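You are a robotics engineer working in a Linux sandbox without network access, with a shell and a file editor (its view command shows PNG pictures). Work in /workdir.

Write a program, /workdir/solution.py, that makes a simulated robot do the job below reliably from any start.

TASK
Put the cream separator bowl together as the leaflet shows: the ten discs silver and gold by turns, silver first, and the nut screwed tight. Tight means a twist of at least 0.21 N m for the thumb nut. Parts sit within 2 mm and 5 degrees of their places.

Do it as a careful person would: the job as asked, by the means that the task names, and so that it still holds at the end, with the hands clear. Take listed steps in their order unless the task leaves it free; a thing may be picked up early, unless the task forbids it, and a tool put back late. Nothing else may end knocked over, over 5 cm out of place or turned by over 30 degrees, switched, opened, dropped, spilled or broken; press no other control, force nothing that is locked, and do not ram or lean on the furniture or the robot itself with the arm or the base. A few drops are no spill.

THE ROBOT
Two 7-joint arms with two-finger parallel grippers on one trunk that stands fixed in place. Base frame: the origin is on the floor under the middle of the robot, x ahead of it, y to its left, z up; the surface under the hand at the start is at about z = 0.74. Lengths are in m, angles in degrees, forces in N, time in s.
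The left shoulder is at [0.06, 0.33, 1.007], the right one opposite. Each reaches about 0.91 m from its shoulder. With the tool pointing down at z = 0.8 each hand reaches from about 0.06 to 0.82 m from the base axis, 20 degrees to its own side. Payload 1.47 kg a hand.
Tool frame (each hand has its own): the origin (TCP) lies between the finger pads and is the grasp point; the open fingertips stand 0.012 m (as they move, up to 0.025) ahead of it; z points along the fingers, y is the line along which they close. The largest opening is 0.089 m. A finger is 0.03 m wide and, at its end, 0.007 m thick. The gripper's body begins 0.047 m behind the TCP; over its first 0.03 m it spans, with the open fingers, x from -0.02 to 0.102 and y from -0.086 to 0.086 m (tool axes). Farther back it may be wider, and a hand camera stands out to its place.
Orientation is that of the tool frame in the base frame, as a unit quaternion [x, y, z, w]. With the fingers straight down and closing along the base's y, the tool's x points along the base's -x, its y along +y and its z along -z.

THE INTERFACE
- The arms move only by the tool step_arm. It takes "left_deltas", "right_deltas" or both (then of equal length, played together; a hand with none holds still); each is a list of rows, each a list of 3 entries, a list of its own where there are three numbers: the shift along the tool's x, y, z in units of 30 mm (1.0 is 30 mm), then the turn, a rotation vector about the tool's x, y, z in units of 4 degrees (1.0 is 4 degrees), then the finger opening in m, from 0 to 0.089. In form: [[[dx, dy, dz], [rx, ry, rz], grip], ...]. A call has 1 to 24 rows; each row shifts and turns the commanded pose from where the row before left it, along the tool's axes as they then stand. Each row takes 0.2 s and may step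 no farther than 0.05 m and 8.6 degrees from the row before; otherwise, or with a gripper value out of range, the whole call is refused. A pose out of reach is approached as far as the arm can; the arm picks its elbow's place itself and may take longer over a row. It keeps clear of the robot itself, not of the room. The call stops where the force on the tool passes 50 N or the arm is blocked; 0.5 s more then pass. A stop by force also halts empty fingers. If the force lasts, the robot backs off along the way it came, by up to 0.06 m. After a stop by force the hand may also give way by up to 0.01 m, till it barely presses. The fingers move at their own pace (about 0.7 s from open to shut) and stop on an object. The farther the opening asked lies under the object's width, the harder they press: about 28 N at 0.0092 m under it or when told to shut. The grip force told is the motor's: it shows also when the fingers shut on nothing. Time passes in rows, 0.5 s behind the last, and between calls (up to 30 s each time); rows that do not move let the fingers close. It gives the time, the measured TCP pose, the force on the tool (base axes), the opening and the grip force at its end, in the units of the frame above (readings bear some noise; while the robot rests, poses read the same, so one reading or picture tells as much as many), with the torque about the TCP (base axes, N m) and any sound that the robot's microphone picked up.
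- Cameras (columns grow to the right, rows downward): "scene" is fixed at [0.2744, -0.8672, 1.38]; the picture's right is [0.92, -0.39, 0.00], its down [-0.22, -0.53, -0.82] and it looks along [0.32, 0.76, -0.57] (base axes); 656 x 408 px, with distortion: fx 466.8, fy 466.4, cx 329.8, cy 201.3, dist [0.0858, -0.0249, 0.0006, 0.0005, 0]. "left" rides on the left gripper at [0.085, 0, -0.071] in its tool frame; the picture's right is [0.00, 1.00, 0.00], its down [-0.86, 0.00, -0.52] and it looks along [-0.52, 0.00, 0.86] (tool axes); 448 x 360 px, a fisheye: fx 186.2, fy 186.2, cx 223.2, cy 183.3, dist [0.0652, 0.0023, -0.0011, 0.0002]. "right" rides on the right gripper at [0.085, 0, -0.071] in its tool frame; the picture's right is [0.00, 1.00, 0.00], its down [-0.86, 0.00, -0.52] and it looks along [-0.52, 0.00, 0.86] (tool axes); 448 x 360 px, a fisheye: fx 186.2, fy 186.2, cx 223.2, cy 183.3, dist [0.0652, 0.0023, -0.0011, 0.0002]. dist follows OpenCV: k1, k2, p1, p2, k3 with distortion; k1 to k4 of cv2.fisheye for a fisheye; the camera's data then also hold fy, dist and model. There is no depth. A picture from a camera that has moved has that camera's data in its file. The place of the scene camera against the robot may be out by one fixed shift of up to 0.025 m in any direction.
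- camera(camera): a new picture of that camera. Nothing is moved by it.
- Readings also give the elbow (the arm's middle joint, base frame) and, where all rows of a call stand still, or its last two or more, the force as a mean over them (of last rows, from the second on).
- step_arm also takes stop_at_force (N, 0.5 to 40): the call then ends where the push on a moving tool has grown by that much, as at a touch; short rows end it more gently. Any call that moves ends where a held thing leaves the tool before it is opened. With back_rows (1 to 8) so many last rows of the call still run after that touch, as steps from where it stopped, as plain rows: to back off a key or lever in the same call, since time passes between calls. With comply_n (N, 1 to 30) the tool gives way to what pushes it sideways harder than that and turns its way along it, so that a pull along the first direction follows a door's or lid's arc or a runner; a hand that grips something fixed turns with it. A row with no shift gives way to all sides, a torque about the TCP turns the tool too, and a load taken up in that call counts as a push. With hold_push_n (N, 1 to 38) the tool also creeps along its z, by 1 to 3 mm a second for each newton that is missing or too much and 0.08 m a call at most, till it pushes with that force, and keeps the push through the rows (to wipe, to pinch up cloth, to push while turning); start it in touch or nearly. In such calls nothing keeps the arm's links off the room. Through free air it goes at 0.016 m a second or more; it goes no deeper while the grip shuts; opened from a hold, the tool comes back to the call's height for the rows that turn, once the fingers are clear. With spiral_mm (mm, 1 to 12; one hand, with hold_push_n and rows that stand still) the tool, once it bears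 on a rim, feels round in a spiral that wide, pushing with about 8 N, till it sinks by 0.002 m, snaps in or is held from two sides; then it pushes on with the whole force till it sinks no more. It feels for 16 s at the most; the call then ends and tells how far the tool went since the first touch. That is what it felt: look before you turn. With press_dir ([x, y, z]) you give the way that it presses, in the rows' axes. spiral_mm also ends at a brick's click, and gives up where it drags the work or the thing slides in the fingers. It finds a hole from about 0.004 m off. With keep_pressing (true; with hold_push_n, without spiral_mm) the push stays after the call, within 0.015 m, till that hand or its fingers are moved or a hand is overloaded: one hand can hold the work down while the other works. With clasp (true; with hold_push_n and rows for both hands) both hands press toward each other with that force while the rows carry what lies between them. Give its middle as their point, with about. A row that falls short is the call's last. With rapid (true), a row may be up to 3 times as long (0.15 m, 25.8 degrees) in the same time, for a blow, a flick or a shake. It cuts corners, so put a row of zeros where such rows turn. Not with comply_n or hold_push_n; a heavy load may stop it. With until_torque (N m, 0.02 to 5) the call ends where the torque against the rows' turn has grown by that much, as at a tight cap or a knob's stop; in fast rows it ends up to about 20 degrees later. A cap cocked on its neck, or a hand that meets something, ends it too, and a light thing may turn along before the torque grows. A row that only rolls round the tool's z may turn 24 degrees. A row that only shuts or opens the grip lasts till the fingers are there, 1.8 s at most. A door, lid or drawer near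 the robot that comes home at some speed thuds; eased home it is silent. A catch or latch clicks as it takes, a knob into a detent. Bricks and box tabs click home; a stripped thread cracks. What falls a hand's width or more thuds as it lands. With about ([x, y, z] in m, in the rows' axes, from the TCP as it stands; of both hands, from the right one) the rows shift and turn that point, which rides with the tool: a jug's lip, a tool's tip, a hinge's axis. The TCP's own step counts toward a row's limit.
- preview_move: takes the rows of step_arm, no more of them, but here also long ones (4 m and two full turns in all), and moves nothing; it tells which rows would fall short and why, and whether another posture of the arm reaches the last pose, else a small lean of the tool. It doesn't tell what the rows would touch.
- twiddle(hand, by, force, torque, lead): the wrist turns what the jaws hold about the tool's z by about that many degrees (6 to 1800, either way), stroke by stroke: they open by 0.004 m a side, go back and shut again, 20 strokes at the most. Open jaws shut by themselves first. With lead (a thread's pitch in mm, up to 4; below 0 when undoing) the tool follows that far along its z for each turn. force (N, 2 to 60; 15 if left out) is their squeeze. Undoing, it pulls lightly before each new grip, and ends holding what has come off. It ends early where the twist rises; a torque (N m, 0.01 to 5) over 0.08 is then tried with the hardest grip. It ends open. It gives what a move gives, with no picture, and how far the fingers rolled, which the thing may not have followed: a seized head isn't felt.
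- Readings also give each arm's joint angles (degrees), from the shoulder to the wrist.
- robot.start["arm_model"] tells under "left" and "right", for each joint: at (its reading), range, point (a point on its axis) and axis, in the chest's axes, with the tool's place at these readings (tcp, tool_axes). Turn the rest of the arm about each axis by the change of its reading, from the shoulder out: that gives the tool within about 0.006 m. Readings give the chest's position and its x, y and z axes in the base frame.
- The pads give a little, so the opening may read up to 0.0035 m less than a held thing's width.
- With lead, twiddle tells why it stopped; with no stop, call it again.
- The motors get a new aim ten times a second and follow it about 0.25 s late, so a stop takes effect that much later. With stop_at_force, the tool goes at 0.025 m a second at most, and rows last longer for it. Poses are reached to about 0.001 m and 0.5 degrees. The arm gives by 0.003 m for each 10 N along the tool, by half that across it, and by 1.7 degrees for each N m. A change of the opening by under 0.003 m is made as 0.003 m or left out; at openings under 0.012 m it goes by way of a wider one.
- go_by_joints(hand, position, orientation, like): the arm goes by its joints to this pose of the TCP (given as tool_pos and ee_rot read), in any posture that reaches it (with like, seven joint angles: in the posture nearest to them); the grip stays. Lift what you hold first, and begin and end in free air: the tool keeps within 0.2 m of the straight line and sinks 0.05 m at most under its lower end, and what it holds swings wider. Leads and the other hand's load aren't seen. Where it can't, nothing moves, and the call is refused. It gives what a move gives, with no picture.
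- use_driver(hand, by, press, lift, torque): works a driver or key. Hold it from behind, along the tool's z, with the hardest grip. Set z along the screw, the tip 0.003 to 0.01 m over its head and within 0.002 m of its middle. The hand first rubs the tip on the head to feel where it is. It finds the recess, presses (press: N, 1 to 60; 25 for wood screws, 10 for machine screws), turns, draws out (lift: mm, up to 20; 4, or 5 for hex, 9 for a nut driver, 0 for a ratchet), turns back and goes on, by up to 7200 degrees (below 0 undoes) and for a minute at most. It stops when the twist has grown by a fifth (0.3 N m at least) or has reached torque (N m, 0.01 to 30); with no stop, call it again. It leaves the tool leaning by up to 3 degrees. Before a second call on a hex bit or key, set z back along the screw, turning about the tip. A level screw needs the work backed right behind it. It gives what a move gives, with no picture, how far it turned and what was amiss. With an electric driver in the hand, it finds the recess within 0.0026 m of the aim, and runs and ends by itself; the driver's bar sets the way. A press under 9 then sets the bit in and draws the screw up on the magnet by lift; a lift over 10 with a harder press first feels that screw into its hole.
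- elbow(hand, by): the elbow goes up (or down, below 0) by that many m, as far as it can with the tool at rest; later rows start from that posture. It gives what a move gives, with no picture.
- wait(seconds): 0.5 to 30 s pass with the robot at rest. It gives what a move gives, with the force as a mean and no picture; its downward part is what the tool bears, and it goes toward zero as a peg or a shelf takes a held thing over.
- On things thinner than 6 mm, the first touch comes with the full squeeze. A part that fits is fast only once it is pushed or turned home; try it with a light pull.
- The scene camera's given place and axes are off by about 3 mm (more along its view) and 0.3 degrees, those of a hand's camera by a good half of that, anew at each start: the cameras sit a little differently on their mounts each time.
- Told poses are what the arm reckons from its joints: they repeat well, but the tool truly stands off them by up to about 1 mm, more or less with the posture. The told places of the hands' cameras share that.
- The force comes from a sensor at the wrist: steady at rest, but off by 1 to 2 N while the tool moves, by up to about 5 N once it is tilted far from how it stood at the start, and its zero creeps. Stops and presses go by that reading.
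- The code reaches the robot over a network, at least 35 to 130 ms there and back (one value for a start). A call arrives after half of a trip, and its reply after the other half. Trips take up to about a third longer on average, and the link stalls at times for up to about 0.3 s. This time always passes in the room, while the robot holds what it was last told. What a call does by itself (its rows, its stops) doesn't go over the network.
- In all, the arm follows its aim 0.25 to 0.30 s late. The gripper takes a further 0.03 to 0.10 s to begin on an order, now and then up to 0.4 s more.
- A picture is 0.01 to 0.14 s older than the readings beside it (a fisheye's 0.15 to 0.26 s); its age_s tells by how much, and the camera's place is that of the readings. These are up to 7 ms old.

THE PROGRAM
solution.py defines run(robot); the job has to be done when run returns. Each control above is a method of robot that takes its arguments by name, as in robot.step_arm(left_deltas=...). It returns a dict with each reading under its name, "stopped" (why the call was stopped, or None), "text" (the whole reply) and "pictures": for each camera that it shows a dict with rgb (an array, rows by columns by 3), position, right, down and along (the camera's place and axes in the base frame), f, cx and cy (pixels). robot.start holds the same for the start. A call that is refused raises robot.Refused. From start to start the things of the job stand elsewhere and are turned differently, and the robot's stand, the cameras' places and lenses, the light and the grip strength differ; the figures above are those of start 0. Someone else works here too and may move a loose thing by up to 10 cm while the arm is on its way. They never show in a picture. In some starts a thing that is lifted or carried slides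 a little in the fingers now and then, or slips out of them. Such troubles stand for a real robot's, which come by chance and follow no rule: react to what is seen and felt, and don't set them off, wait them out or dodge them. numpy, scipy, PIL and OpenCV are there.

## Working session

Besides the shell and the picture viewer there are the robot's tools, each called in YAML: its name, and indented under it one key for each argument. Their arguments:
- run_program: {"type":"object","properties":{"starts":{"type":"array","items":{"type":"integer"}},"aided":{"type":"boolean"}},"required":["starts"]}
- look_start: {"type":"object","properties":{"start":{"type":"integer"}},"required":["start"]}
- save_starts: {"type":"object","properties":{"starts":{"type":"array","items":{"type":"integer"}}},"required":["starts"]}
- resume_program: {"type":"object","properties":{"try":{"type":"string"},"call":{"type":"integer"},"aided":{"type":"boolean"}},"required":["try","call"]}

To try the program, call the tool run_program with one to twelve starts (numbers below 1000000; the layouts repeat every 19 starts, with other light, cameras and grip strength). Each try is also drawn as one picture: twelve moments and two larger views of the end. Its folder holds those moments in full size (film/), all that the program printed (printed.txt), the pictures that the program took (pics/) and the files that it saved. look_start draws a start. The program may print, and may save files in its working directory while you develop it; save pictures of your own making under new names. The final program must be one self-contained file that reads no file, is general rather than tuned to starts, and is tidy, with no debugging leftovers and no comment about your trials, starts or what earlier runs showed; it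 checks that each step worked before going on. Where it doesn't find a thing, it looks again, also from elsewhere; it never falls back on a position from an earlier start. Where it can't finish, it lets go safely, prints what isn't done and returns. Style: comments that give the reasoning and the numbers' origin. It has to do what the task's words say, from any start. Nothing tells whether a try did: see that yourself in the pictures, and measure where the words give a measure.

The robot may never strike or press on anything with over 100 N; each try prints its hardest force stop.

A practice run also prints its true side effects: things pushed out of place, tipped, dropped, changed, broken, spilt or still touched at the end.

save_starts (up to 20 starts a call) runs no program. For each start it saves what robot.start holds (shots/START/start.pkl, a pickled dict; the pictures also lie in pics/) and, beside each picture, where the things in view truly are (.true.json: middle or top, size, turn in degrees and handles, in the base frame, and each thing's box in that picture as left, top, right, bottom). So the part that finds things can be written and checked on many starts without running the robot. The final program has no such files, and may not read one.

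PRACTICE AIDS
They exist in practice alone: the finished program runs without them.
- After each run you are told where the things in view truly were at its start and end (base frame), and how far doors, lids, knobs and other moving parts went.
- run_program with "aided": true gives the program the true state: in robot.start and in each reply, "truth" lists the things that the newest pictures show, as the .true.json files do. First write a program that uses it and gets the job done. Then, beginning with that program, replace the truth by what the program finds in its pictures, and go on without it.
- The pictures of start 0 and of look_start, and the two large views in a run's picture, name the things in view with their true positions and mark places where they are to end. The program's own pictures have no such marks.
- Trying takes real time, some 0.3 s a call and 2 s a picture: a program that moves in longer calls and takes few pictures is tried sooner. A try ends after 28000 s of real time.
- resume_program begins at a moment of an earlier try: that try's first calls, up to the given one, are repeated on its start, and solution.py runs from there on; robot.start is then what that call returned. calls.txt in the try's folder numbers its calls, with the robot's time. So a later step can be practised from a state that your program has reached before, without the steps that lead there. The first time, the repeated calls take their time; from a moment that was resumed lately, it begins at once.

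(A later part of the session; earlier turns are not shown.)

```bash
cd /workdir && cat src/e_job.py dev/hook.py dev/util.py dev/anom.py
```

```text
class GiveUp(Exception):
    """The job can't go on; the message says why."""


class Held:
    """A part in the fingers, with its foot and axes in the tool frame."""

    def __init__(self, thing, arm):
        self.kind = thing.kind
        self.place, self.axes = (thing.place - arm.at) @ arm.axes, arm.axes.T @ thing.axes

    def point(self, height):
        return self.place + self.axes[:, 2] * height

    def thing(self, at, axes):
        return Thing(self.kind, at + axes @ self.place, axes @ self.axes, 1.0)

    def upright(self, axes):
        """The tool axes nearest to these with which the part stands upright."""
        return Rotation.align_vectors([UP], [axes @ self.axes[:, 2]])[0].as_matrix() @ axes


def crowding(room):
    """A cost that grows as any of the hand's boxes comes within 25 mm of something."""
    return np.sum((1 - room / 0.025).clip(0) ** 2) + 100 * np.sum((1 - room / 0.003).clip(0))


class Job:
    HOVER = 0.075            # over a grasp: the fingertips are clear, and the part is in mid-picture
    SQUEEZE = 0.010          # so far under a part's width the jaws press with their full 28 N
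    TOUCH = 4                # N; the wrist's reading wanders by 2 N while it moves

    def __init__(self, robot):
        self.robot = robot
        self.arms = [Arm(robot, "left"), Arm(robot, "right")]
        self.table = Table()
        self.spindle = {}                                         # as each arm's own joints reckon it
        self.held = None
        self.todo = list(LEAFLET_ORDER)

    # Getting about

    def usual_yaw(self, arm):
        """The camera on the outer side, away from the spindle and the other arm."""
        return -85 * arm.sign

    def room_along(self, poses, opening, obstacles):
        room = 1.0
        for at, axes in poses:
            room = min(room, clearances(at, axes, opening, obstacles).min())
            if self.held:
                load, shape = self.held.thing(at, axes), self.held.kind.shape
                off = (obstacles - load.point(shape.height / 2)) @ load.axes
                out = np.c_[np.hypot(off[:, 0], off[:, 1]) - shape.radius, np.abs(off[:, 2]) - shape.height / 2]
                room = min(room, np.linalg.norm(out.clip(0), axis=1).min())
        return room

    def travel(self, arm, at, axes, grip=None):
        """Up, across and down again, by the lowest way that keeps 12 mm from everything."""
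        obstacles, ways = self.table.obstacles(), []
        lowest = max(arm.aim[2], at[2])
        nearer = np.array([0.45, (arm.aim[1] + at[1]) / 2])
        for z in np.arange(lowest, max(lowest, 1.02) + 0.001, 0.02):
            for corners in ([], [(nearer, arm.aim_axes), (nearer, axes)]):
                way = [(np.r_[xy, z], to) for xy, to in [(arm.aim[:2], arm.aim_axes)] + corners + [(at[:2], axes)]]
                poses = [pose for start, end in zip(way, way[1:]) for pose in arm.path(start, end, np.linspace(0, 1, 25))]
                room = self.room_along(poses, max(arm.grip, grip or 0), obstacles)
                ways.append((min(room, 0.012), -len(corners) * 0.03 - z, way))
            if ways[-2][0] == 0.012:
                break
        room, _, way = max(ways, key=lambda way: way[:2])
        if room < 0.012: dbg("   tight way", room)
        for to, to_axes in way + [(at, axes)]:
            if np.linalg.norm(to - arm.aim) > 0.001 or not np.allclose(to_axes, arm.aim_axes, atol=0.01):
                if not arm.move(to, to_axes, grip=grip, pace=0.03 if self.held else 0.045):
                    return False
        return True

    def park(self, arm):
        home = np.array([0.44, 0.38 * arm.sign, 0.96])
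        self.travel(arm, home, attitude(self.usual_yaw(arm)), grip=0.089)
        # The arm picks its own elbow, and over many moves the upper arm can wind toward its stops.
        if abs(arm.joints[2]) > 55:
            dbg("   unwind", arm.joints)
            arm.move(home + 0.07 * UP)
            arm.unwind(home + 0.07 * UP, self.usual_yaw(arm))

    # Looking

    def survey(self, shift=0.0):
        """Pictures of the whole table from above the leaflet's top, five by each hand."""
        pictures = []
        for arm in self.arms:
            arm.move(np.r_[arm.aim[:2], 1.03], grip=0.089)
            own = []
            for x, y in ((0.42, 0.4), (0.64, 0.4), (0.62, 0.2), (0.48, 0.0), (0.42, 0.2)):
                arm.move([x - shift, (y + shift) * arm.sign, 1.03], attitude(-75 * arm.sign), pace=0.045)
                own.append(arm.look())
            arm.move([0.42, 0.4 * arm.sign, 1.03], pace=0.045)
            # Most of what lies in the table's plane is bare table.
            plane = slab((0, 0, 0), np.arange(0.32, 0.7, 0.01), np.arange(-0.6, 0.6, 0.01), 0.0)
            arm.table_tone[:] = np.median(np.vstack([
                tone(picture.read(picture.rgb, picture.project(plane)))[picture.read(picture.free, picture.project(plane)) > 0.99]
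                for picture in own]), axis=0)
            pictures += own
        return pictures

    def gauge(self, arm):
        """Turn the hand round the spindle: what circles in the pictures is the spindle's offset,
        what stays is the camera's own error."""
        place = self.table.base
        for _ in range(2):
            yaws = arm.bearing(place) + np.array([315, 225, 135, 45])[::arm.sign]
            arm.move(np.r_[place[:2], 1.0], attitude(yaws[0]))
            pictures = []
            for yaw in yaws[1:].tolist() + yaws[:1].tolist():
                arm.move(np.r_[place[:2], SPINDLE_TIP + 0.04], attitude(yaw))
                pictures.append(arm.look())
            arm.move(np.r_[place[:2], 1.0])
            # The rim's two edges are under 3 px apart, so the fine fit has to start within 1 px.
            seen = [search(BASE, [picture], TABLE, place - 0.012, place + 0.012, 0.95 * MM)[0][1] for picture in pictures]
            place = np.mean(seen, axis=0)
            arm.mount[:3] += np.mean([(place - at) @ picture.axes for at, picture in zip(seen, pictures)], axis=0)
            place, _, likeness = fit(BASE, pictures, place, mount=arm.mount, reaches=(2, 1.5, 1.5, 1.5, 1.5))
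            dbg("gauge", arm.side, place, likeness, arm.mount[:3] * 1000, np.degrees(arm.mount[3:]))
            if likeness > 0.45:
                self.spindle[arm] = place
                arm.move([0.42, 0.4 * arm.sign, 1.0], attitude(self.usual_yaw(arm)), pace=0.045)
                return
        raise GiveUp("the spindle can't be made out")

    def prepare(self):
        for arm in self.arms:
            arm.unwind([0.42, 0.4 * arm.sign, 1.03], -75 * arm.sign)
        pictures = self.survey()
        if not self.table.find_landmarks(pictures):
            pictures += self.survey(shift=0.07)
            if not self.table.find_landmarks(pictures):
                raise GiveUp("the base or the leaflet isn't found")
        for arm in self.arms:
            self.gauge(arm)
        for picture in pictures:
            picture.remount()
        self.table.base = np.mean(list(self.spindle.values()), axis=0)
        self.table.take_stock(pictures, self.todo)

    def look_round(self, shift=0.0):
        for arm in self.arms:
            self.park(arm)
        self.table.take_stock(self.survey(shift), self.todo)

    def spot(self, thing, pictures, slack):
        """Measure a part afresh near where it was; None if it isn't there."""
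        shape = thing.kind.shape
        _, place = search(shape, pictures, thing.place[2], thing.place - 0.016, thing.place + 0.016, 0.002, thing.axes)[0]
        place, axes, likeness = fit(shape, pictures, place, thing.axes, slack)
        seen = hue(shape, pictures, place, axes)
        dbg("  spot", thing.kind.name, place, "moved", np.round((place - thing.place) * 1000, 1), likeness, seen, colour(shape, pictures, place, axes).round(2), truly(thing.kind.name, place))
        if likeness > 0.42 and seen == thing.kind.hue:
            return Thing(thing.kind, place, axes, likeness)
        return None

    # Picking up

    def grasp_pose(self, thing, axes):
        kind = thing.kind
        below = min(kind.below, thing.point(kind.hold)[2] - TABLE - 0.5 * MM)
        return thing.point(kind.hold) - axes[:, 2] * (fingertip(kind.width) - below)

    def plan_grasp(self, thing, shunned=()):
        """The arm and the tool axes that leave most room, leaning only as far as reach demands."""
        obstacles, plans = self.table.obstacles(but=thing), []
        for arm in self.arms:
            far_side = (thing.place[1] - self.table.base[1]) * arm.sign < 0
            for lean in (0, 8, 16, 24, 32):
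                for yaw in range(0, 360, 15):
                    axes = attitude(yaw, lean)
                    at = self.grasp_pose(thing, axes)
                    if arm.reaches(at, axes) and arm.reaches(np.r_[at[:2], 0.96], axes):
                        cost = 0.5 * far_side + 0.04 * lean + 0.002 * abs((yaw - self.usual_yaw(arm) + 180) % 360 - 180)
                        cost += sum(3 for other in shunned if abs(other[:, 1] @ axes[:, 1]) > 0.9)
                        plans.append((cost, arm, at, axes))
        best = None
        for cost, arm, at, axes in sorted(plans, key=lambda plan: plan[0]):
            if best is None or cost < best[0]:
                cost += crowding(np.min([clearances(at + z * UP, axes, thing.kind.width + 0.016, obstacles)
                                         for z in (0, 0.03, 0.06)], axis=0))
                if best is None or cost < best[0]:
                    best = cost, arm, axes
        return best

    def pick(self, thing, shunned):
        """Take a part; gives the arm that holds it, or None if the table needs another look."""
        kind = thing.kind
        plan = self.plan_grasp(thing, shunned)
        if plan is None:
            raise GiveUp(f"the {kind.name} is out of reach")
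        cost, arm, axes = plan
        at, wide = self.grasp_pose(thing, axes), kind.width + 0.016
        dbg("pick", kind.name, arm.side, "yaw", round(arm.yaw(at, axes)), "lean", round(np.degrees(np.arccos(min(1, -axes[2, 2])))), "cost", round(cost, 2))
        for other in self.arms:
            if other is not arm:
                self.park(other)
        if not self.travel(arm, at + self.HOVER * UP, axes, grip=max(wide, 0.06)):
            return None
        pictures = [arm.look()]
        seen = self.spot(thing, pictures, (5, 5, 0.5, 0))
        if seen is None or np.linalg.norm(seen.place - thing.place) > 0.008:
            return None
        at = self.grasp_pose(seen, axes)
        arm.move(at + 0.035 * UP, grip=wide)
        if not arm.move(at, pace=0.005, touch=self.TOUCH):
            shunned.append(axes)
            arm.shift(self.HOVER * UP)
            return None
        # Look once more with the part between the fingers: it may have been moved meanwhile.
        arm.settle(at)
        close = self.spot(seen, [arm.look()], (3, 3, 0.3, 0))
        if close is None or np.linalg.norm(close.place - seen.place) > 0.005:
            arm.shift(self.HOVER * UP)
            return None
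        arm.settle(self.grasp_pose(close, axes))
        arm.jaws(kind.width - self.SQUEEZE)
        dbg("  grip", arm.opening, arm.force)
        if abs(arm.opening - kind.width) > 0.004:
            arm.jaws(wide)
            arm.shift(self.HOVER * UP)
            return None
        self.table.things.remove(thing)
        self.held = Held(close, arm)
        self.held.place[1] = 0                                    # the jaws have centred it
        return arm

    def holds(self, arm):
        """Shutting on nothing, the jaws reach the opening they were told."""
        return arm.opening > self.held.kind.width - 0.004

    def check_held(self, arm):
        """See how the part lies in the fingers now; tells whether it has slid."""
        picture = arm.look()
        was = self.held.thing(arm.at, arm.axes)
        place, axes, likeness = fit(was.kind.shape, [picture], was.place, was.axes, (3, 3, 2, 3), reaches=(5, 3, 2, 1.5, 1.5))
        dbg("  held", np.round((place - was.place) @ arm.axes * 1000, 1), "tilt", np.round(np.degrees(axes[:, 2] - was.axes[:, 2]) @ arm.axes, 1), likeness, arm.opening, truly(was.kind.name, was.place, arm.axes))
        slid = np.linalg.norm(place - was.place) > 0.002 or np.linalg.norm(axes[:, 2] - was.axes[:, 2]) > np.radians(3)
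        if slid and likeness > 0.55:
            self.held = Held(Thing(was.kind, place, axes, likeness), arm)
            dbg("  SLID")
            return True
        return False

    # Putting in place

    def plan_release(self, arm, foot):
        """Tool axes that hold the part upright on the spindle with most room; only the yaw is free."""
        obstacles, plans = self.table.obstacles(), []
        level, now = self.held.upright(arm.aim_axes), arm.yaw(arm.aim, arm.aim_axes)
        for change in range(-180, 180, 10):
            axes = turn("z", change) @ level
            at = np.r_[self.spindle[arm][:2], foot] - axes @ self.held.place
            if arm.reaches(at, axes) and arm.reaches(at + 0.1 * UP, axes):
                room = np.min([clearances(at + z * UP, axes, arm.opening + 0.016, obstacles) for z in (0, 0.04, 0.08)], axis=0)
                plans.append((crowding(room) + 0.003 * abs(arm.yaw(at, axes) - now), change, axes))
        if not plans:
            raise GiveUp("the spindle is out of reach")
        return min(plans, key=lambda plan: plan[:2])[2]

    def over_spindle(self, arm, axes, foot):
        return np.r_[self.spindle[arm][:2], foot] - axes @ self.held.place

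    def thread(self, arm, seat):
        """Carry the held part to the spindle and lower it. Tells whether it got down."""
        kind, spindle = self.held.kind, self.spindle[arm]
        foot = lambda: self.held.thing(arm.at, arm.axes).place[2]
        arm.shift(0.03 * UP, pace=0.01)
        if not self.holds(arm):
            return False
        self.check_held(arm)
        for _ in range(3):
            axes = self.plan_release(arm, seat)
            if not self.travel(arm, self.over_spindle(arm, axes, SPINDLE_TIP + 0.014), axes) or not self.holds(arm):
                return False
            if not self.check_held(arm):
                break
        release = seat
        if kind.shape is DISC:
            # The palm would meet the spindle's tip, and the pads the disc below, before a disc is
            # home; by then its hole is on the carrier's tube, which guides it the last few mm.
            palm = (self.held.place[2] + 0.047 - 0.0055 * abs(axes[2, 0])) / -axes[2, 2] - 0.011 * abs(axes[2, 0])
            release = max(SPINDLE_TIP + 0.003 - palm, seat + kind.below - kind.hold)
        entry = SPINDLE_TIP + 0.003 - kind.hole
        arm.move(self.over_spindle(arm, axes, entry), pace=0.005, touch=self.TOUCH)
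        arm.settle(np.r_[spindle[:2], entry + kind.hole], self.held.point(kind.hole))
        if kind is THUMB_NUT:
            release = SPINDLE_TIP - 0.005
        free = arm.shift(-0.006 * UP, pace=0.0015, touch=self.TOUCH)
        if kind.shape is DISC:
            free = free and arm.shift((release - foot()) * UP, pace=0.005, touch=self.TOUCH)
        else:
            free = free and (kind is THUMB_NUT or arm.shift((release + 0.003 - foot()) * UP, pace=0.005, touch=self.TOUCH))
            if free:
                arm.shift(-0.008 * UP, pace=0.001, touch=self.TOUCH)
            elif self.holds(arm):
                dbg("  SPIRAL", round((foot() - release) * 1000, 1))
                arm.feel_in()
                free = foot() < release + 0.002
        dbg("  down", free, "foot-release", round((foot() - release) * 1000, 1), arm.force, arm.opening, truly(kind.name, self.held.thing(arm.at, arm.axes).place, arm.axes))
        return free and self.holds(arm)

    def let_go(self, arm, seat):
        kind = self.held.kind
        arm.jaws(kind.width + 0.014)
        self.held = None
        expected = np.r_[self.spindle[arm][:2], seat]
        picture = arm.look()
        place, axes, likeness = fit(kind.shape, [picture], expected, slack=(0.5, 0.5, 3, 2))
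        dbg("  seated", kind.name, np.round((place - expected) * 1000, 1), np.round(np.degrees(axes[:2, 2]), 1), likeness, colour(kind.shape, [picture], place).round(2), truly(kind.name, expected))
        self.table.built.append(Thing(kind, expected, np.eye(3), likeness))
        if kind is not THUMB_NUT:
            arm.move(np.r_[arm.aim[:2], max(arm.aim[2], SPINDLE_TIP + 0.042)], pace=0.02)

    # The ring

    def pinch_pose(self, centre, axes, side):
        """The ring goes oval in a grip across it, so its wall is pinched, with one corner of the
        leaning fingers: their whole width would straighten it and wouldn't fit in the bowl."""
        corner = np.array([-0.015, 0, fingertip(0.006)])
        ahead = unit(axes[:, 0] * [1, 1, 0])
        return centre + side * 0.036 * axes[:, 1] - 0.0018 * ahead - RUBBER_RING.below * UP - axes @ corner

    def fit_ring(self, ring):
        centre = ring.point(RUBBER_RING.hold)
        arm = self.arms[0] if centre[1] > self.table.base[1] + 0.03 else self.arms[1]
        obstacles = self.table.obstacles(but=ring)
        axes = attitude(self.usual_yaw(arm))
        self.travel(arm, np.r_[centre[:2], 0.9] + 0.03 * axes[:, 0] * -1, axes, grip=0.089)
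        picture = arm.look()
        seen = self.spot(ring, [picture], (5, 5, 0.5, 0))
        if seen is None:
            return False
        centre = seen.point(RUBBER_RING.hold)
        rest, sureness = Mosaic([picture]).find(RAILS, (*(centre[:2] - 0.008), 0), (*(centre[:2] + 0.008), 180), (0.002, 0.002, 3))
        dbg("  rest", rest, sureness, (rest[:2] - centre[:2]) @ turn("z", rest[2])[:2, :2] * 1000)
        plans = []
        for hand in self.arms:
            for yaw in rest[2] + np.array([0, 180]):
                for lean in (35, 40, 45):
                    for side in (-1, 1):
                        axes = attitude(yaw, lean)
                        at = self.pinch_pose(centre, axes, side)
                        if hand.reaches(at, axes) and hand.reaches(at + 0.14 * UP, axes):
                            room = np.min([clearances(at + z * UP, axes, 0.016, obstacles) for z in (0, 0.04, 0.08, 0.12)], axis=0)
                            plans.append((crowding(room) + 0.02 * abs(lean - 40) + 0.3 * (hand is not arm), hand, axes, side, lean, room.min()))
        cost, hand, axes, side, lean, room = min(plans, key=lambda plan: plan[0])
        dbg("  ring plan", cost, hand.side, side, lean, room, round(hand.yaw(centre, axes)))
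        if hand is not arm:
            self.park(arm)
        arm = hand
        at = self.pinch_pose(centre, axes, side)
        if not self.travel(arm, at + 0.04 * UP, axes, grip=0.016):
            return False
        seen = self.spot(seen, [arm.look()], (3, 3, 0.5, 0))
        if seen is None:
            return False
        at = self.pinch_pose(seen.point(RUBBER_RING.hold), axes, side)
        arm.move(at + 0.012 * UP)
        arm.settle(at + 0.012 * UP)
        if not arm.move(at, pace=0.003, touch=self.TOUCH):
            return False
        arm.settle(at)
        arm.jaws(0)
        dbg("  grip", arm.opening, arm.force)
        self.table.things.remove(ring)
        self.held = Held(seen, arm)
        arm.shift(0.03 * UP, pace=0.01)
        self.check_held(arm)
        drop = TABLE + 0.046 + RUBBER_RING.below - RUBBER_RING.hold
        axes = self.plan_release(arm, drop)
        if not self.travel(arm, self.over_spindle(arm, axes, SPINDLE_TIP + 0.016), axes) or not self.holds(arm):
            return False
        self.check_held(arm)
        arm.move(self.over_spindle(arm, axes, drop + 0.012), pace=0.005, touch=self.TOUCH)
        arm.settle(np.r_[self.spindle[arm][:2], drop + 0.012], self.held.place)
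        self.check_held(arm)
        arm.shift(-0.016 * UP, pace=0.002, touch=3)
        dbg("  down", self.held.thing(arm.at, arm.axes).place[2] - drop, arm.force)
        arm.shift(1.5 * MM * UP)
        self.let_go(arm, RUBBER_RING.seat)
        return True

    # The nut

    def screw(self, arm):
        spindle = self.spindle[arm]
        axes = attitude(arm.bearing(spindle) + 180)
        nut = Thing(THUMB_NUT, np.r_[spindle[:2], SPINDLE_TIP - 0.005], np.eye(3), 1.0)
        arm.shift(0.04 * UP)
        arm.move(self.grasp_pose(nut, axes) + 0.04 * UP, axes)
        nut = self.spot(nut, [arm.look()], (1, 1, 3, 2)) or nut
        at = self.grasp_pose(Thing(THUMB_NUT, np.r_[spindle[:2], nut.place[2]], np.eye(3), 1.0), axes)
        arm.move(at, pace=0.005, touch=self.TOUCH)
        arm.settle(at)
        for _ in range(4):
            reply = arm.read(self.robot.twiddle(hand=arm.side, by=1440, force=20, torque=0.32, lead=2))
            arm.aim_here()
            arm.grip = float(arm.opening)
            if reply["stopped"]:
                break
        picture = arm.look()
        expected = np.r_[spindle[:2], THUMB_NUT.seat]
        place, axes, likeness = fit(NUT, [picture], expected, slack=(0.5, 0.5, 3, 2))
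        dbg("  nut", np.round((place - expected) * 1000, 1), likeness, truly("thumb nut", expected))
        arm.shift(0.05 * UP)

    # The whole job

    def seat(self, kind):
        return kind.seat + DISC_PITCH * sum(thing.kind.shape is DISC for thing in self.table.built) * (kind.shape is DISC)

    def put_on(self, kind):
        shunned = []
        for attempt in range(4):
            things = [thing for thing in self.table.things if thing.kind is kind]
            if things:
                thing = min(things, key=lambda thing: np.linalg.norm(thing.place - self.table.base))
                if kind is RUBBER_RING:
                    if self.fit_ring(thing):
                        return
                else:
                    arm = self.pick(thing, shunned)
                    if arm and self.thread(arm, self.seat(kind)):
                        self.let_go(arm, self.seat(kind) if kind is not THUMB_NUT else SPINDLE_TIP - 0.005)
                        if kind is THUMB_NUT:
                            self.screw(arm)
                        return
            if self.held:
                arm = min(self.arms, key=lambda arm: arm.grip)
                arm.look()
                if self.holds(arm):
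                    raise GiveUp("stuck")
                dbg("LOST", kind.name)
                self.held = None
                arm.shift(0.02 * UP)
            self.look_round(0.03 * attempt)
            for t in _TRUTH["now"]: dbg("    T", t["name"], t["centre"], t["tilt"], t["foot_top_z"]) if t["name"] == kind.name else 0
        raise GiveUp(f"the {kind.name} couldn't be put on")

    def work(self):
        self.prepare()
        while self.todo:
            _STAGE[0] = self.todo[0].name
            self.put_on(self.todo[0])
            self.todo.pop(0)
        for arm in self.arms:
            self.park(arm)


def run(robot):
    job = Job(robot)
    try:
        job.work()
    except (GiveUp, robot.Refused) as reason:
        print(f"Not done: {reason}. Still to go on: {', '.join(kind.name for kind in job.todo)}.")


# ---------------------------------------------------------------- development only
import pickle as _pk, sys as _sys, traceback as _tb, time as _time
_LOG = []
_F = open("log.txt", "w")
_T = [0.0]
_N = [0]
_TRUTH = {}
def dbg(*a):
    print(f"[{_N[0]:4d} {_T[0]:6.1f}]", *[np.round(x, 4) if isinstance(x, (np.ndarray, float)) else x for x in a], file=_F, flush=True)
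_STD = ("t:", "chest", "stopped") + tuple(f"{h}_{k}" for h in ("left", "right") for k in ("tool_pos", "ee_rot", "ft_force", "ft_torque", "width", "gripper_force", "joint angles", "elbow", "mean force")) + ("left joints allow", "right joints allow")
_read = Arm.read
def _r(self, reply):
    _T[0] = reply["t"]; _N[0] += 1
    if reply.get("truth") is not None: _TRUTH["now"] = reply["truth"]
    _read(self, reply)
    ex = [l for l in reply["text"].split("\n") if not l.startswith(_STD) and l != reply["stopped"]]
    if (ex or reply["stopped"]) and reply["t"] > 0: dbg("   <", self.side, (reply["stopped"] or "").replace("the commanded pose now lies on the row's line, as far along as the tool got","").replace("the force on the tool changed by as much as was asked","TOUCH"), [e[:300] for e in ex], self.at, self.force, self.opening)
    return reply
Arm.read = _r
_N[0] = -2
_look = Arm.look
class _Spy:
    def __init__(s, r): s.r = r
    def __getattr__(s, k): return getattr(s.r, k)
    def camera(s, **kw):
        o = s.r.camera(**kw); _N[0] += 1
        if o.get("truth") is not None: _TRUTH["now"] = o["truth"]
        return o
def _l(self):
    p = _look(self)
    _LOG.append(dict(tag=_sys._getframe(1).f_code.co_name, cam=self.side, tool=p.tool, opening=float(self.opening), mount=self.mount.copy(),
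                     told=p.told_eye, truth=_TRUTH.get("now"), t=_T[0], n=_N[0], tone=self.table_tone.copy(), stage=_STAGE[0]))
    p.n = _N[0]
    return p
Arm.look = _l
_STAGE = [""]
def truly(name, near, axes=np.eye(3)):
    T = [t for t in _TRUTH.get("now") or [] if t["name"] == name]
    if not T: return None
    t = min(T, key=lambda t: np.linalg.norm(np.array(t["centre"]) - near - [0, 0, t["size"][2] / 2]))
    return f"TRUE d={np.round((np.r_[t['centre'][:2], t['foot_top_z'][0]] - near) @ axes * 1000, 1)} tilt={t['tilt']}"
_run = run
def run(robot):
    t0 = _time.process_time()
    try:
        _run(_Spy(robot))
    except Exception:
        dbg(_tb.format_exc()); print("CRASH", _tb.format_exc()[-300:])
    dbg("cpu", _time.process_time() - t0)
    _pk.dump(_LOG, open("log.pkl", "wb"))
import sys,glob,json,pickle,time,os
src=''.join(open(f).read() for f in sorted(glob.glob('/workdir/src/[a-e]_*.py')))
exec(compile(src,'SRC','exec'))
def dbg(*a): print(*[np.round(x,4) if isinstance(x,(np.ndarray,float)) else x for x in a])
def truly(*a): return ''
def _sm(s,m): s.mount=m; s.remount()
Picture.set_mount=_sm
def pic(f,mount=np.zeros(6)):
    r=pickle.load(open(f,'rb')); h=r['cam']; p=Picture(r,r[h+'_pose'],r[h+'_width'],mount); p.rec=r; p.hand=h; p.file=f
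    return p
def truth(k):
    T={}
    for f in glob.glob(f'/workdir/shots/{k%19}/pics/*.true.json'):
        for t in json.load(open(f))['things']: T[(t['name'],tuple(t['centre']))]=t
    return list(T.values())
def sheet(ims,f,cols=4):
    ims=list(ims)
    while len(ims)%cols: ims.append(ims[0]*0)
    cv2.imwrite(f,np.vstack([np.hstack(ims[j:j+cols]) for j in range(0,len(ims),cols)]))
def maskview(p):
    im=p.rgb[...,::-1].copy(); im=np.clip(im*1.0+30,0,255).astype(np.uint8)
    c,_=cv2.findContours(p.free.astype(np.uint8),cv2.RETR_LIST,cv2.CHAIN_APPROX_NONE); cv2.drawContours(im,c,-1,(0,255,0),1); return im
def settone(P):
    for h in('left','right'):
        g=np.stack(np.meshgrid(np.arange(.32,.7,.01),np.arange(-.6,.6,.01),[.74]),-1).reshape(-1,3); v=[]
        for p in P:
            if p.hand==h: u=p.project(g); u=u[p.read(p.free,u)>.99]; v.append(tone(p.read(p.rgb,u)))
        for p in P:
            if p.hand==h: p.table_tone=np.median(np.vstack(v),0)
def overlay(p,shape,place,axes=np.eye(3),size=360):
    pts,_=shape.edges((p.eye-place)@axes,2.5); uv=p.project(place+pts@axes.T)
    m=(uv.max(0)+uv.min(0))/2; s=size/(np.ptp(uv,axis=0).max()+24)
    M=np.array([[s,0,size/2-s*m[0]],[0,s,size/2-s*m[1]]]); im=cv2.warpAffine(p.rgb[...,::-1],M,(size,size),flags=cv2.INTER_CUBIC)
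    for u in uv: cv2.circle(im,tuple(np.round(M@np.r_[u,1]).astype(int)),1,(0,255,0),-1)
    return im
def loadrun(d,mounted=False,keep=lambda e:True):
    L=pickle.load(open(d+'/log.pkl','rb')); P=[]; J={}
    for f in sorted(glob.glob(d+'/pics/*.json')):
        if 'true' in f or 'scene' in f: continue
        j=json.load(open(f)); J.setdefault((f.split('_')[-1][:-5],tuple(j['position'])),[]).append((f,j))
    for e in L:
        c=J[(e['cam'],tuple(np.round(e['told'],4).tolist()))]; f,j=c.pop(0) if len(c)>1 else c[0]
        if not keep(e): continue
        j=dict(j); j['rgb']=cv2.imread(f[:-5]+'.png')[...,::-1].copy()
        p=Picture(j,e['tool'],e['opening'],e['mount'] if mounted else np.zeros(6)); p.e=e; p.hand=e['cam']; p.table_tone=e['tone']; p.file=f[:-5]+'.png'; P.append(p)
    return P
"""print only the unusual lines of run logs"""
import sys,re,numpy as np
for d in sys.argv[1:]:
    L=open(d+'/log.txt').read().split('\n'); print('==',d.split('/')[-1],L[-2][:30], open(d+'/printed.txt').read()[:90].strip()); cur=''
    for l in L:
        show=False
        if '] pick' in l: cur=l; shown=False
        if any(k in l for k in('SLID','SPIRAL','LOST','lag','tight','Trace','Error','thud','Sound','sound','False','    T ','!!')): show=True
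        m=re.search(r'TRUE d=\[([^\]]*)\] tilt=(\d+)',l)
        if m:
            v=np.array(m.group(1).split(),float)
            if ('held' in l or 'seated' in l or 'spot' in l or ' nut' in l) and (np.abs(v).max()>3.2 or int(m.group(2))>3): show=True
        m=re.search(r'moved \[([^\]]*)\]',l)
        if m and np.abs(np.array(m.group(1).split(),float)).max()>4: show=True
        if '   <' in l and not('TOUCH' in l and "[]" in l) and 'fingers rolled' not in l: show=True
        if show:
            if cur: print(cur[:70]); cur=''
            print(re.sub(r' +',' ',l)[:210])
```

View /workdir/start0/pics/000_scene.png

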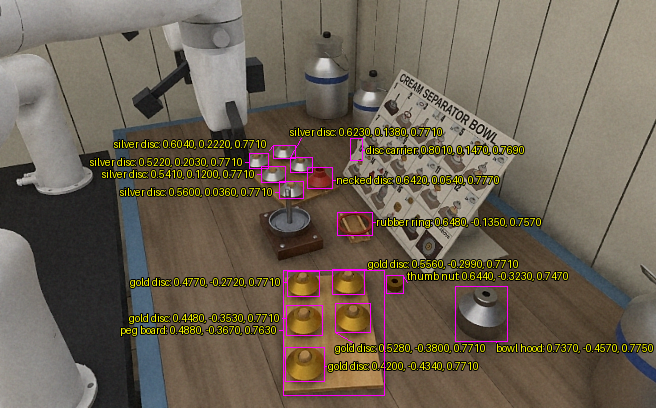

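```bash
cd /workdir && ls runs | tail -30 && ls runs/020_start43 && sed -n 1,75p runs/020_start43/log.txt | cut -c1-200
```

```text
011_start25
011_start26
011_start27
011_start28
012_start23
014_start29
015_start30
015_start31
015_start32
015_start33
015_start34
015_start36
015_start37
016_start38
017_start38
018_start38
018_start39
018_start40
018_start41
019_start41
020_start40
020_start41
020_start42
020_start43
020_start44
020_start45
020_start46
020_start47
021_start40
022_start40
calls.txt
film
film.png
log.pkl
log.txt
pics
printed.txt
solution.py
[  36   43.6] landmarks 0.4563 [0.508 0.002 0.74 ] [ 0.7035  0.009  -1.0161] 0.9943
[  52   83.4] gauge left [0.5094 0.001  0.74  ] 0.7239 [1.9227 0.2706 0.4597] [-0.0689  0.0565  0.0181]
[  69  119.6] gauge right [5.096e-01 6.000e-04 7.400e-01] 0.6803 [1.7555 0.8862 3.7009] [ 0.1151  0.0098 -0.0142]
[  70  123.2]   stock silver disc [0.4254 0.2264 0.7622] 0.8288
[  70  123.2]   stock thumb nut [ 0.6974 -0.278   0.7385] 0.8184
[  70  123.2]   stock silver disc [0.4332 0.3121 0.7625] 0.8175
[  70  123.2]   stock gold disc [ 0.4077 -0.3123  0.7617] 0.8028
[  70  123.2]   stock rubber ring [ 0.6056 -0.0405  0.7545] 0.7903
[  70  123.2]   stock silver disc [0.5092 0.219  0.7627] 0.7896
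[  70  123.2]   stock silver disc [0.4176 0.1405 0.7612] 0.7881
[  70  123.2]   stock silver disc [0.5168 0.3046 0.7627] 0.7825
[  70  123.2]   stock gold disc [ 0.4657 -0.1504  0.761 ] 0.7822
[  70  123.2]   stock necked disc [0.5016 0.1329 0.7591] 0.755
[  70  123.2]   stock gold disc [ 0.4367 -0.2315  0.7616] 0.7501
[  70  123.2]   stock gold disc [ 0.5449 -0.1789  0.7612] 0.7398
[  70  123.2]   stock gold disc [ 0.5158 -0.2599  0.7617] 0.7387
[  70  123.2]   stock disc carrier [0.7227 0.3495 0.741 ] 0.7105
[  70  123.2]   stock bowl hood [ 0.7123 -0.3968  0.7388] 0.6222
[  70  123.2]   board [ 0.4667  0.2212 84.7059] 0.818
[  70  123.2]   board [ 0.4756 -0.246  70.65  ] 0.7569
[  74  158.9]   spot rubber ring [ 0.6053 -0.0398  0.755 ] moved [-0.2  0.7  0.5] 0.9074 red [-0.16  0.7  -0.05] TRUE d=[ 0.7 -1.2  1. ] tilt=0
[  74  158.9]   rest [ 6.05100e-01 -3.85000e-02  8.52708e+01] 0.8968 [1.3057 0.3648]
[  74  158.9]   ring plan 0.077 right 1 40 0.0201 265
[  79  170.9]   spot rubber ring [ 0.605  -0.0397  0.7554] moved [-0.4  0.1  0.4] 0.9116 red [-0.31  0.71 -0.07] TRUE d=[ 1.  -1.3  0.6] tilt=0
[  90  180.9]   grip 0.0065 [-0.2 -0.1  0. ]
[  93  183.2]   held [-0.1 -0.9 -1. ] tilt [-0.4  2.5 -0.2] 0.9004 0.0065 TRUE d=[-0.4  0.1 -1.4] tilt=1
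[  97  188.0]   held [ 0.1 -0.5 -1.3] tilt [1.9 4.5 1.9] 0.8918 0.0065 TRUE d=[-1.8  0.1  0.4] tilt=5
[  97  188.0]   SLID
[ 105  196.8]   held [ 0.5  0.5 -0.4] tilt [ 0.8 -0.4  0.8] 0.7188 0.0065 TRUE d=[-3.   0.8  2. ] tilt=5
[ 106  199.0]    < right stopped in row 8 (right hand): TOUCH;  [] [0.5459 0.0047 0.8146] [0.2 0.1 0.6] 0.0065
[ 106  199.0]   down 0.0015 [0.2 0.1 0.6]
[ 110  201.6]   seated rubber ring [ 1.4 -0.1 -0.9] [ 2.2 -0.2] 0.7545 [-0.58  0.62 -0.08] TRUE d=[ 1.4 -0.6  0. ] tilt=0
[ 111  203.6] pick disc carrier left yaw 270 lean 0 cost 0.01
[ 114  215.8]    unwind [-134.7   23.9  132.7  133.4  -19.7   64.7  104. ]
[ 120  225.6]   spot disc carrier [0.7232 0.3499 0.741 ] moved [0.5 0.4 0. ] 0.7241 grey [ 0.16 -0.09 -0.06] TRUE d=[ 0.8 -0.9 -1. ] tilt=0
[ 129  233.8]   spot disc carrier [0.723  0.3501 0.7409] moved [-0.2  0.2 -0.1] 0.6975 grey [-0.06 -0.09 -0.05] TRUE d=[ 1.  -1.1 -0.9] tilt=0
[ 135  239.1]   grip 0.0203 [ 0.   0.7 -0.2]
[ 138  241.4]   held [-0.3 -0.7  0.2] tilt [ 0.1  0.1 -0. ] 0.8295 0.0203 TRUE d=[-1.3  0.2  1. ] tilt=0
[ 142  249.2]   held [-0.8 -0.4  0.3] tilt [-0.1  0.2 -0. ] 0.6728 0.0203 TRUE d=[-1.4  0.4  0.5] tilt=0
[ 150  258.9]    < left stopped in row 9 (left hand): TOUCH;  [] [0.5101 0.001  0.878 ] [ 3.9 -0.1 -0.9] 0.0203
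[ 150  258.9]   SPIRAL 39.6
[ 151  280.7]    < left  ['the left tool went since the first touch: [0.0007, 0.0011, -0.001]'] [0.5112 0.0019 0.8384] [ 3.4 -4.9  2.1] 0.0203
[ 151  280.7]   down True foot-release 0.0 [ 3.4 -4.9  2.1] 0.0203 TRUE d=[-0.7  0.1  0.1] tilt=1
[ 154  282.9]   seated disc carrier [1.1 1.2 1.3] [1.4 0.8] 0.4954 [ 0.34 -0.12 -0.12] TRUE d=[ 0.6 -0.   0. ] tilt=0
[ 155  284.8]    lag left [-1.5  3.2 -2.9] 0.4134 [ 19.2  20.6  18.7 101.8  -6.8  59.2  70.5]
[ 156  285.8]    lag left [-1.6  3.2 -3.7] 0.4134 [ 19.2  20.6  18.7 101.8  -6.8  59.2  70.5]
[ 157  286.8]    lag left [-1.6  3.3 -3.6] 0.499 [ 19.2  20.6  18.7 101.8  -6.8  59.2  70.5]
[ 158  287.8]    lag left [-1.6  3.3 -3.6] 0.499 [ 19.2  20.6  18.7 101.8  -6.8  59.2  70.5]
[ 159  288.8] pick silver disc left yaw 225 lean 0 cost 1.38
[ 164  294.9]   spot silver disc [0.4171 0.1399 0.7618] moved [-0.5 -0.6  0.7] 0.7799 grey [ 0.23 -0.1  -0.13] TRUE d=[0.9 0.1 1.2] tilt=0
[ 168  299.0]   spot silver disc [0.417  0.1398 0.7625] moved [-0.1 -0.1  0.6] 0.776 grey [ 0.49 -0.13 -0.15] TRUE d=[1.  0.2 0.5] tilt=0
[ 169  300.3]   grip 0.0597 [-0.2  0.5  0.3]
[ 172  302.6]   held [-0.7 -0.7 -0. ] tilt [0.2 0.8 0. ] 0.8461 0.0597 TRUE d=[ 0.   0.1 -0.2] tilt=1
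[ 177  309.3]   held [-1.  -0.6 -0.1] tilt [0.2 0.8 0. ] 0.8099 0.0597 TRUE d=[ 0.4 -0.  -0.1] tilt=1
[ 185  319.1]   down True foot-release -0.2 [-0.2  0.2 -0.4] 0.0597 TRUE d=[ 0.8  0.3 -0.7] tilt=1
[ 188  320.9]   seated silver disc [-0.5  0.3  0.3] [0.2 0.1] 0.6845 [ 0.33 -0.12 -0.15] TRUE d=[ 0.6 -0.   0. ] tilt=0
[ 189  323.0] pick gold disc right yaw 120 lean 0 cost 1.35
[ 195  333.3]   spot gold disc [ 0.4655 -0.1493  0.7612] moved [-0.2  1.1  0.3] 0.7942 gold [-0.06  0.13  0.76] TRUE d=[ 0.5 -0.7  1.8] tilt=0
[ 202  339.8]   spot gold disc [ 0.465  -0.1496  0.7619] moved [-0.4 -0.3  0.7] 0.7922 gold [-0.01  0.09  0.69] TRUE d=[ 1.  -0.4  1.1] tilt=0
[ 208  344.8]   grip 0.0597 [-0.1 -0.3  0.1]
[ 211  347.2]   held [-0.3 -0.1 -0.1] tilt [-0.4  0.3  0. ] 0.7968 0.0597 TRUE d=[ 0.9 -0.2 -1. ] tilt=0
[ 216  353.6]   held [-0.3 -0.2  0.1] tilt [-0.6  0.   0. ] 0.8088 0.0593 TRUE d=[ 0.8 -0.2 -1.1] tilt=0
[ 224  363.5]   down True foot-release -0.6 [ 0.4 -0.2  0.1] 0.0593 TRUE d=[ 0.7 -0.  -0.9] tilt=0
[ 227  365.4]   seated gold disc [ 0.2 -0.4 -0.4] [-0.3  0.2] 0.6444 [-0.11  0.12  0.68] TRUE d=[ 0.4 -0.6  0. ] tilt=0
[ 228  367.5] pick silver disc left yaw 225 lean 0 cost 1.2
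[ 234  377.1]   spot silver disc [0.5087 0.2187 0.7629] moved [-0.5 -0.3  0.3] 0.8551 grey [ 0.16 -0.11 -0.11] TRUE d=[ 1.3 -0.7  0.1] tilt=0
[ 243  385.1]   spot silver disc [0.5089 0.2179 0.763 ] moved [ 0.2 -0.7  0.1] 0.8122 grey [ 0.28 -0.13 -0.14] TRUE d=[ 1.1  0.1 -0. ] tilt=0
[ 249  390.3]   grip 0.0597 [-0.2  0.4  0.1]
[ 252  392.7]   held [-0.6 -0.7  0. ] tilt [-0.   0.8  0. ] 0.8761 0.0597 TRUE d=[ 0.3  1.  -0.2] tilt=1
[ 257  402.5]   held [-0.4  1.3 -0.4] tilt [-0.2  1.2  0. ] 0.8442 0.0593 TRUE d=[0.2 0.  0. ] tilt=1
[ 261  409.2]   down True foot-release -0.2 [-0.2  0.1  0. ] 0.0593 TRUE d=[ 1.1 -0.1  0.2] tilt=1
[ 264  411.0]   seated silver disc [-0.7  0.   0.7] [-0.3 -0.2] 0.7073 [ 0.32 -0.13 -0.16] TRUE d=[ 0.6 -1.   0. ] tilt=0
[ 265  413.0] pick gold disc right yaw 75 lean 0 cost 1.12
[ 272  428.0]   spot gold disc [ 0.545  -0.178   0.7616] moved [0.1 0.8 0.4] 0.7904 gold [-0.27  0.13  0.73] TRUE d=[ 0.  -1.   1.4] tilt=0
[ 278  433.7]   spot gold disc [ 0.5445 -0.1777  0.7621] moved [-0.4  0.4  0.5] 0.7814 gold [-0.12  0.11  0.67] TRUE d=[ 0.5 -1.3  0.9] tilt=0
```

```bash
cd /workdir && cat dev/e12.py dev/e13.py dev/t7.py dev/t3.py; echo; cut -c1-330 runs/021_start40/log.txt | tail -22; echo; cut -c1-300 runs/022_start40/log.txt | tail -30
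```

```text
def run(robot):
    job=Job(robot)
    for arm in job.arms: arm.unwind([0.42, 0.4 * arm.sign, 1.03], -75 * arm.sign)
    a=job.arms[1]
    play=a.play
    def p2(rows,**kw):
        if len(rows)>5: dbg('preview',len(rows),robot.preview_move(right_deltas=rows)['text'])
        r=play(rows,**kw); dbg('played',len(rows),a.at,a.joints,[k for k in r if not k.startswith(_STD)]); return r
    a.play=p2
    a.move([0.682,0.026,0.9],attitude(85))
    ax=attitude(256,40); at=job.pinch_pose(np.array([0.68,-0.004,0.7575]),ax,-1)
    a.move(np.r_[at[:2],0.9],ax,grip=0.016,pace=0.045)
def run(robot):
    job=Job(robot); L,R=job.arms
    for arm in job.arms: arm.unwind([0.42, 0.4 * arm.sign, 1.03], -75 * arm.sign)
    def gj(a,at,ax,like=None):
        try:
            a.read(robot.go_by_joints(hand=a.side,position=list(at),orientation=Rotation.from_matrix(ax).as_quat().tolist(),**({'like':like} if like else {}))); a.aim,a.aim_axes=np.array(at),ax; dbg('gj',a.side,a.at,a.joints)
        except robot.Refused as e: dbg('refused',e)
    c=np.array([0.48,0,1.05])
    L.jaws(0.06); R.jaws(0.076)
    L.move([0.48,0.2,1.05],attitude(90)); dbg(L.move(c+[0,0.014,0],attitude(90,90)),L.joints)
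    R.move([0.48,-0.25,1.05],attitude(-90)); dbg(R.move(c+[0,-0.12,0],attitude(-90,90)),R.joints)
    dbg(R.move(R.aim,attitude(-90,90)@turn('z',90)),R.joints)
    R.look(); robot.camera(camera='scene')
    for d in (0.06,0.04,0.03,0.02,0.014,0.008):
        dbg(d,R.move(c+[0,-d,0],pace=0.005,touch=4),R.at,R.force)
    R.look(); L.look(); robot.camera(camera='scene')
    R.jaws(0.06); dbg(R.opening,R.force); L.jaws(0.08)
    dbg(L.move(c+[0,0.12,0]))
exec(open('dev/util.py').read())
K={k.name:k for k in LEAFLET_ORDER}; R={}
for d in sorted(glob.glob('runs/020_start4[2347]'))+['runs/018_start39','runs/017_start38']+sorted(glob.glob('runs/015_start*')):
    P=loadrun(d,mounted=True,keep=lambda e:e['tag'] in('pick','let_go','run') or e['n']<36)
    if '015' in d: settone(P)
    for p in P:
        T=[t for t in p.e['truth'] or [] if t['name'] in K and t['tilt']<3]
        for t in T:
            pl=np.r_[t['centre'][:2],t['foot_top_z'][0]]; k=K[t['name']]
            if np.linalg.norm(p.eye-pl)>0.42 or p.eye[2]-pl[2]<0.7*np.linalg.norm(p.eye-pl): continue
            if any(o is not t and np.hypot(*(np.array(o['centre'][:2])-pl[:2]))<0.01 and o['centre'][2]>t['centre'][2] and (o['name']!='disc carrier' or k is RUBBER_RING) for o in T): continue
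            if k is DISC_CARRIER and pl[2]>0.76 and p.e['stage']!=k.name: continue
            if k.shape is DISC and np.hypot(*(p.tool[0][:2]-pl[:2]))>0.02 and pl[2]>0.77: continue
            u=p.project(pl+k.shape.surface(p.eye-pl)); u=u[p.read(p.free,u)>.99]
            if len(u)<20: continue
            v=tone(p.read(p.rgb,u))-p.table_tone
            dark=v[v[:,0]<=np.median(v[:,0])]
            R.setdefault(k.name,[]).append(np.r_[np.median(v,0)[1:],np.median(dark,0)[1:],np.percentile(v,75,axis=0)[1:]])
    del P
np.set_printoptions(precision=2,suppress=True,linewidth=200)
for k,v in R.items(): print(k,len(v)); print(np.percentile(v,[0,2,50,98,100],axis=0).T.round(2).tolist())
exec(open('dev/util.py').read())
dbg=lambda *a:None
for d in sys.argv[1:]:
    s=int(d.split('start')[1]); T=truth(s)
    P=loadrun(d)[:10] if os.path.exists(d+'/log.pkl') else [pic(f) for f in sorted(glob.glob(d+'/snap_00*_s.pkl'))]
    settone(P); t0=time.process_time(); W=Table(); ok=W.find_landmarks(P); W.take_stock(P,LEAFLET_ORDER); out={}
    for th in W.things:
        t=min([t for t in T if t['name']==th.kind.name] or [dict(centre=[0,0],foot_top_z=[0])],key=lambda t:np.hypot(*(t['centre'][:2]-th.place[:2]))); e=np.linalg.norm(np.r_[t['centre'][:2],t['foot_top_z'][0]]-th.place)
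        out.setdefault(th.kind.name[:4],[]).append(f'{th.likeness:.2f}/{e*1000:.0f}')
    print(s,len(W.things),' '.join(k+' '+','.join(v if len(v)==1 else [v[-1]]) for k,v in sorted(out.items())),round(time.process_time()-t0))

[   2   10.9] preview 20 right hand would fall short: row 19 (row 19: the arm is stretched; short by 0.005 m and 0.0 degrees; no clear posture reaches the last pose from here; it does with the tool turned by [-1.0, -15.0, 0.0] degrees about the base axes)
[   3   15.5]    < right  ['right hand out of reach, approached as far as the arm can: row 19 (row 19: the arm is stretched; short by 0.005 m and 0.0 degrees)', "right joints allow a turn about the tool's z of: [50.0, -300.0]"] [0.6772 0.0194 0.9016] [0.4 0.  0.1] 0.0889
[   3   15.5] played 20 [0.6772 0.0194 0.9016] [ 25.3  69.   23.9  21.  -22.3  91.6 128.9] ['text', 't', 'right hand out of reach, approached as far as the arm can', "right joints allow a turn about the tool's z of", 'truth', 'pictures']
[   3   15.5]    lag right [-4.8 -6.6  1.6] 0.2911 [ 25.3  69.   23.9  21.  -22.3  91.6 128.9]
[   4   16.6]    < right  ['left_mean force: [-0.06, -0.29, 0.3]', 'right_mean force: [-0.19, 0.06, 0.09]', "right joints allow a turn about the tool's z of: [50.0, -310.0]"] [0.677  0.0194 0.9016] [-0.3  0.   0.2] 0.0889
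[   4   16.6] played 2 [0.677  0.0194 0.9016] [ 25.2  68.9  24.   21.2 -22.2  91.5 128.8] ['text', 't', 'left_mean force', 'right_mean force', "right joints allow a turn about the tool's z of", 'truth', 'pictures']
[   4   16.6]    lag right [-5.  -6.6  1.6] 0.2501 [ 25.2  68.9  24.   21.2 -22.2  91.5 128.8]
[   5   17.7]    < right  ['left_mean force: [-0.02, -0.29, 0.34]', 'right_mean force: [-0.21, 0.05, 0.07]', "right joints allow a turn about the tool's z of: [50.0, -310.0]"] [0.677  0.0194 0.9016] [-0.2  0.   0. ] 0.0889
[   5   17.7] played 2 [0.677  0.0194 0.9016] [ 25.2  68.9  24.   21.2 -22.2  91.5 128.8] ['text', 't', 'left_mean force', 'right_mean force', "right joints allow a turn about the tool's z of", 'truth', 'pictures']
[   5   17.7]    lag right [-5.  -6.6  1.6] 0.2501 [ 25.2  68.9  24.   21.2 -22.2  91.5 128.8]
[   6   18.8]    < right  ['left_mean force: [-0.01, -0.29, 0.33]', 'right_mean force: [-0.18, 0.05, 0.05]', "right joints allow a turn about the tool's z of: [50.0, -310.0]"] [0.677  0.0194 0.9016] [-0.2  0.1  0.2] 0.0889
[   6   18.8] played 2 [0.677  0.0194 0.9016] [ 25.2  68.9  24.   21.2 -22.2  91.5 128.8] ['text', 't', 'left_mean force', 'right_mean force', "right joints allow a turn about the tool's z of", 'truth', 'pictures']
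[   6   18.8]    lag right [-5.  -6.6  1.6] 0.2501 [ 25.2  68.9  24.   21.2 -22.2  91.5 128.8]
[   7   20.0]    < right  ['left_mean force: [-0.04, -0.28, 0.34]', 'right_mean force: [-0.19, 0.04, 0.04]', "right joints allow a turn about the tool's z of: [50.0, -310.0]"] [0.677  0.0194 0.9016] [-0.2  0.1  0. ] 0.0889
[   7   20.0] played 2 [0.677  0.0194 0.9016] [ 25.2  68.9  24.   21.2 -22.2  91.5 128.8] ['text', 't', 'left_mean force', 'right_mean force', "right joints allow a turn about the tool's z of", 'truth', 'pictures']
[   7   20.0] preview 24 every row is in reach
[   8   25.6]    < right  ["right joints allow a turn about the tool's z of: [190.0, -220.0]"] [0.6559 0.0054 0.9007] [0.2 0.2 0.3] 0.016
[   8   25.6] played 24 [0.6559 0.0054 0.9007] [ 26.5  29.8   4.5  96.9 -17.4  29.3  27.4] ['text', 't', "right joints allow a turn about the tool's z of", 'truth', 'pictures']
[   8   25.6] preview 16 every row is in reach
[   9   29.7]    < right  ["right joints allow a turn about the tool's z of: [270.0, -150.0]"] [ 0.6439 -0.0018  0.9005] [ 0.3  0.  -0.2] 0.016
[   9   29.7] played 16 [ 0.6439 -0.0018  0.9005] [-23.   44.6  55.7 101.   -3.9  27.2 -57.1] ['text', 't', "right joints allow a turn about the tool's z of", 'truth', 'pictures']
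[   9   29.7] cpu 0.0312

[   7   26.7] True [  14.5    5.1   -3.8  130.2   97.6   82.7 -135.9]
[  10   39.7] True [   8.6    4.1  -14.6  131.5   86.4   94.7 -135.7]
[  11   43.8] True [  7.3   4.4 -13.3 131.4  86.4  94.9 -45.9]
[  15   48.1] 0.06 True [ 0.4797 -0.06    1.0501] [0.2 0.  0. ]
[  16   49.6] 0.04 True [ 0.4795 -0.0401  1.0503] [ 0.2  0.  -0.2]
[  17   50.9] 0.03 True [ 0.4798 -0.0297  1.0502] [ 0.3  0.  -0.4]
[  18   52.0] 0.02 True [ 0.4792 -0.0199  1.0502] [ 0.2  0.5 -0.2]
[  19   53.0] 0.014 True [ 0.4795 -0.014   1.0499] [ 0.   0.3 -0.3]
[  20   54.1] 0.008 True [ 0.4796 -0.0078  1.0502] [ 0.1  0.2 -0.1]
[  26   57.6] 0.0601 [0.  0.3 0.1]
[  28   60.2] True
[  28   60.2] cpu 0.1538
```

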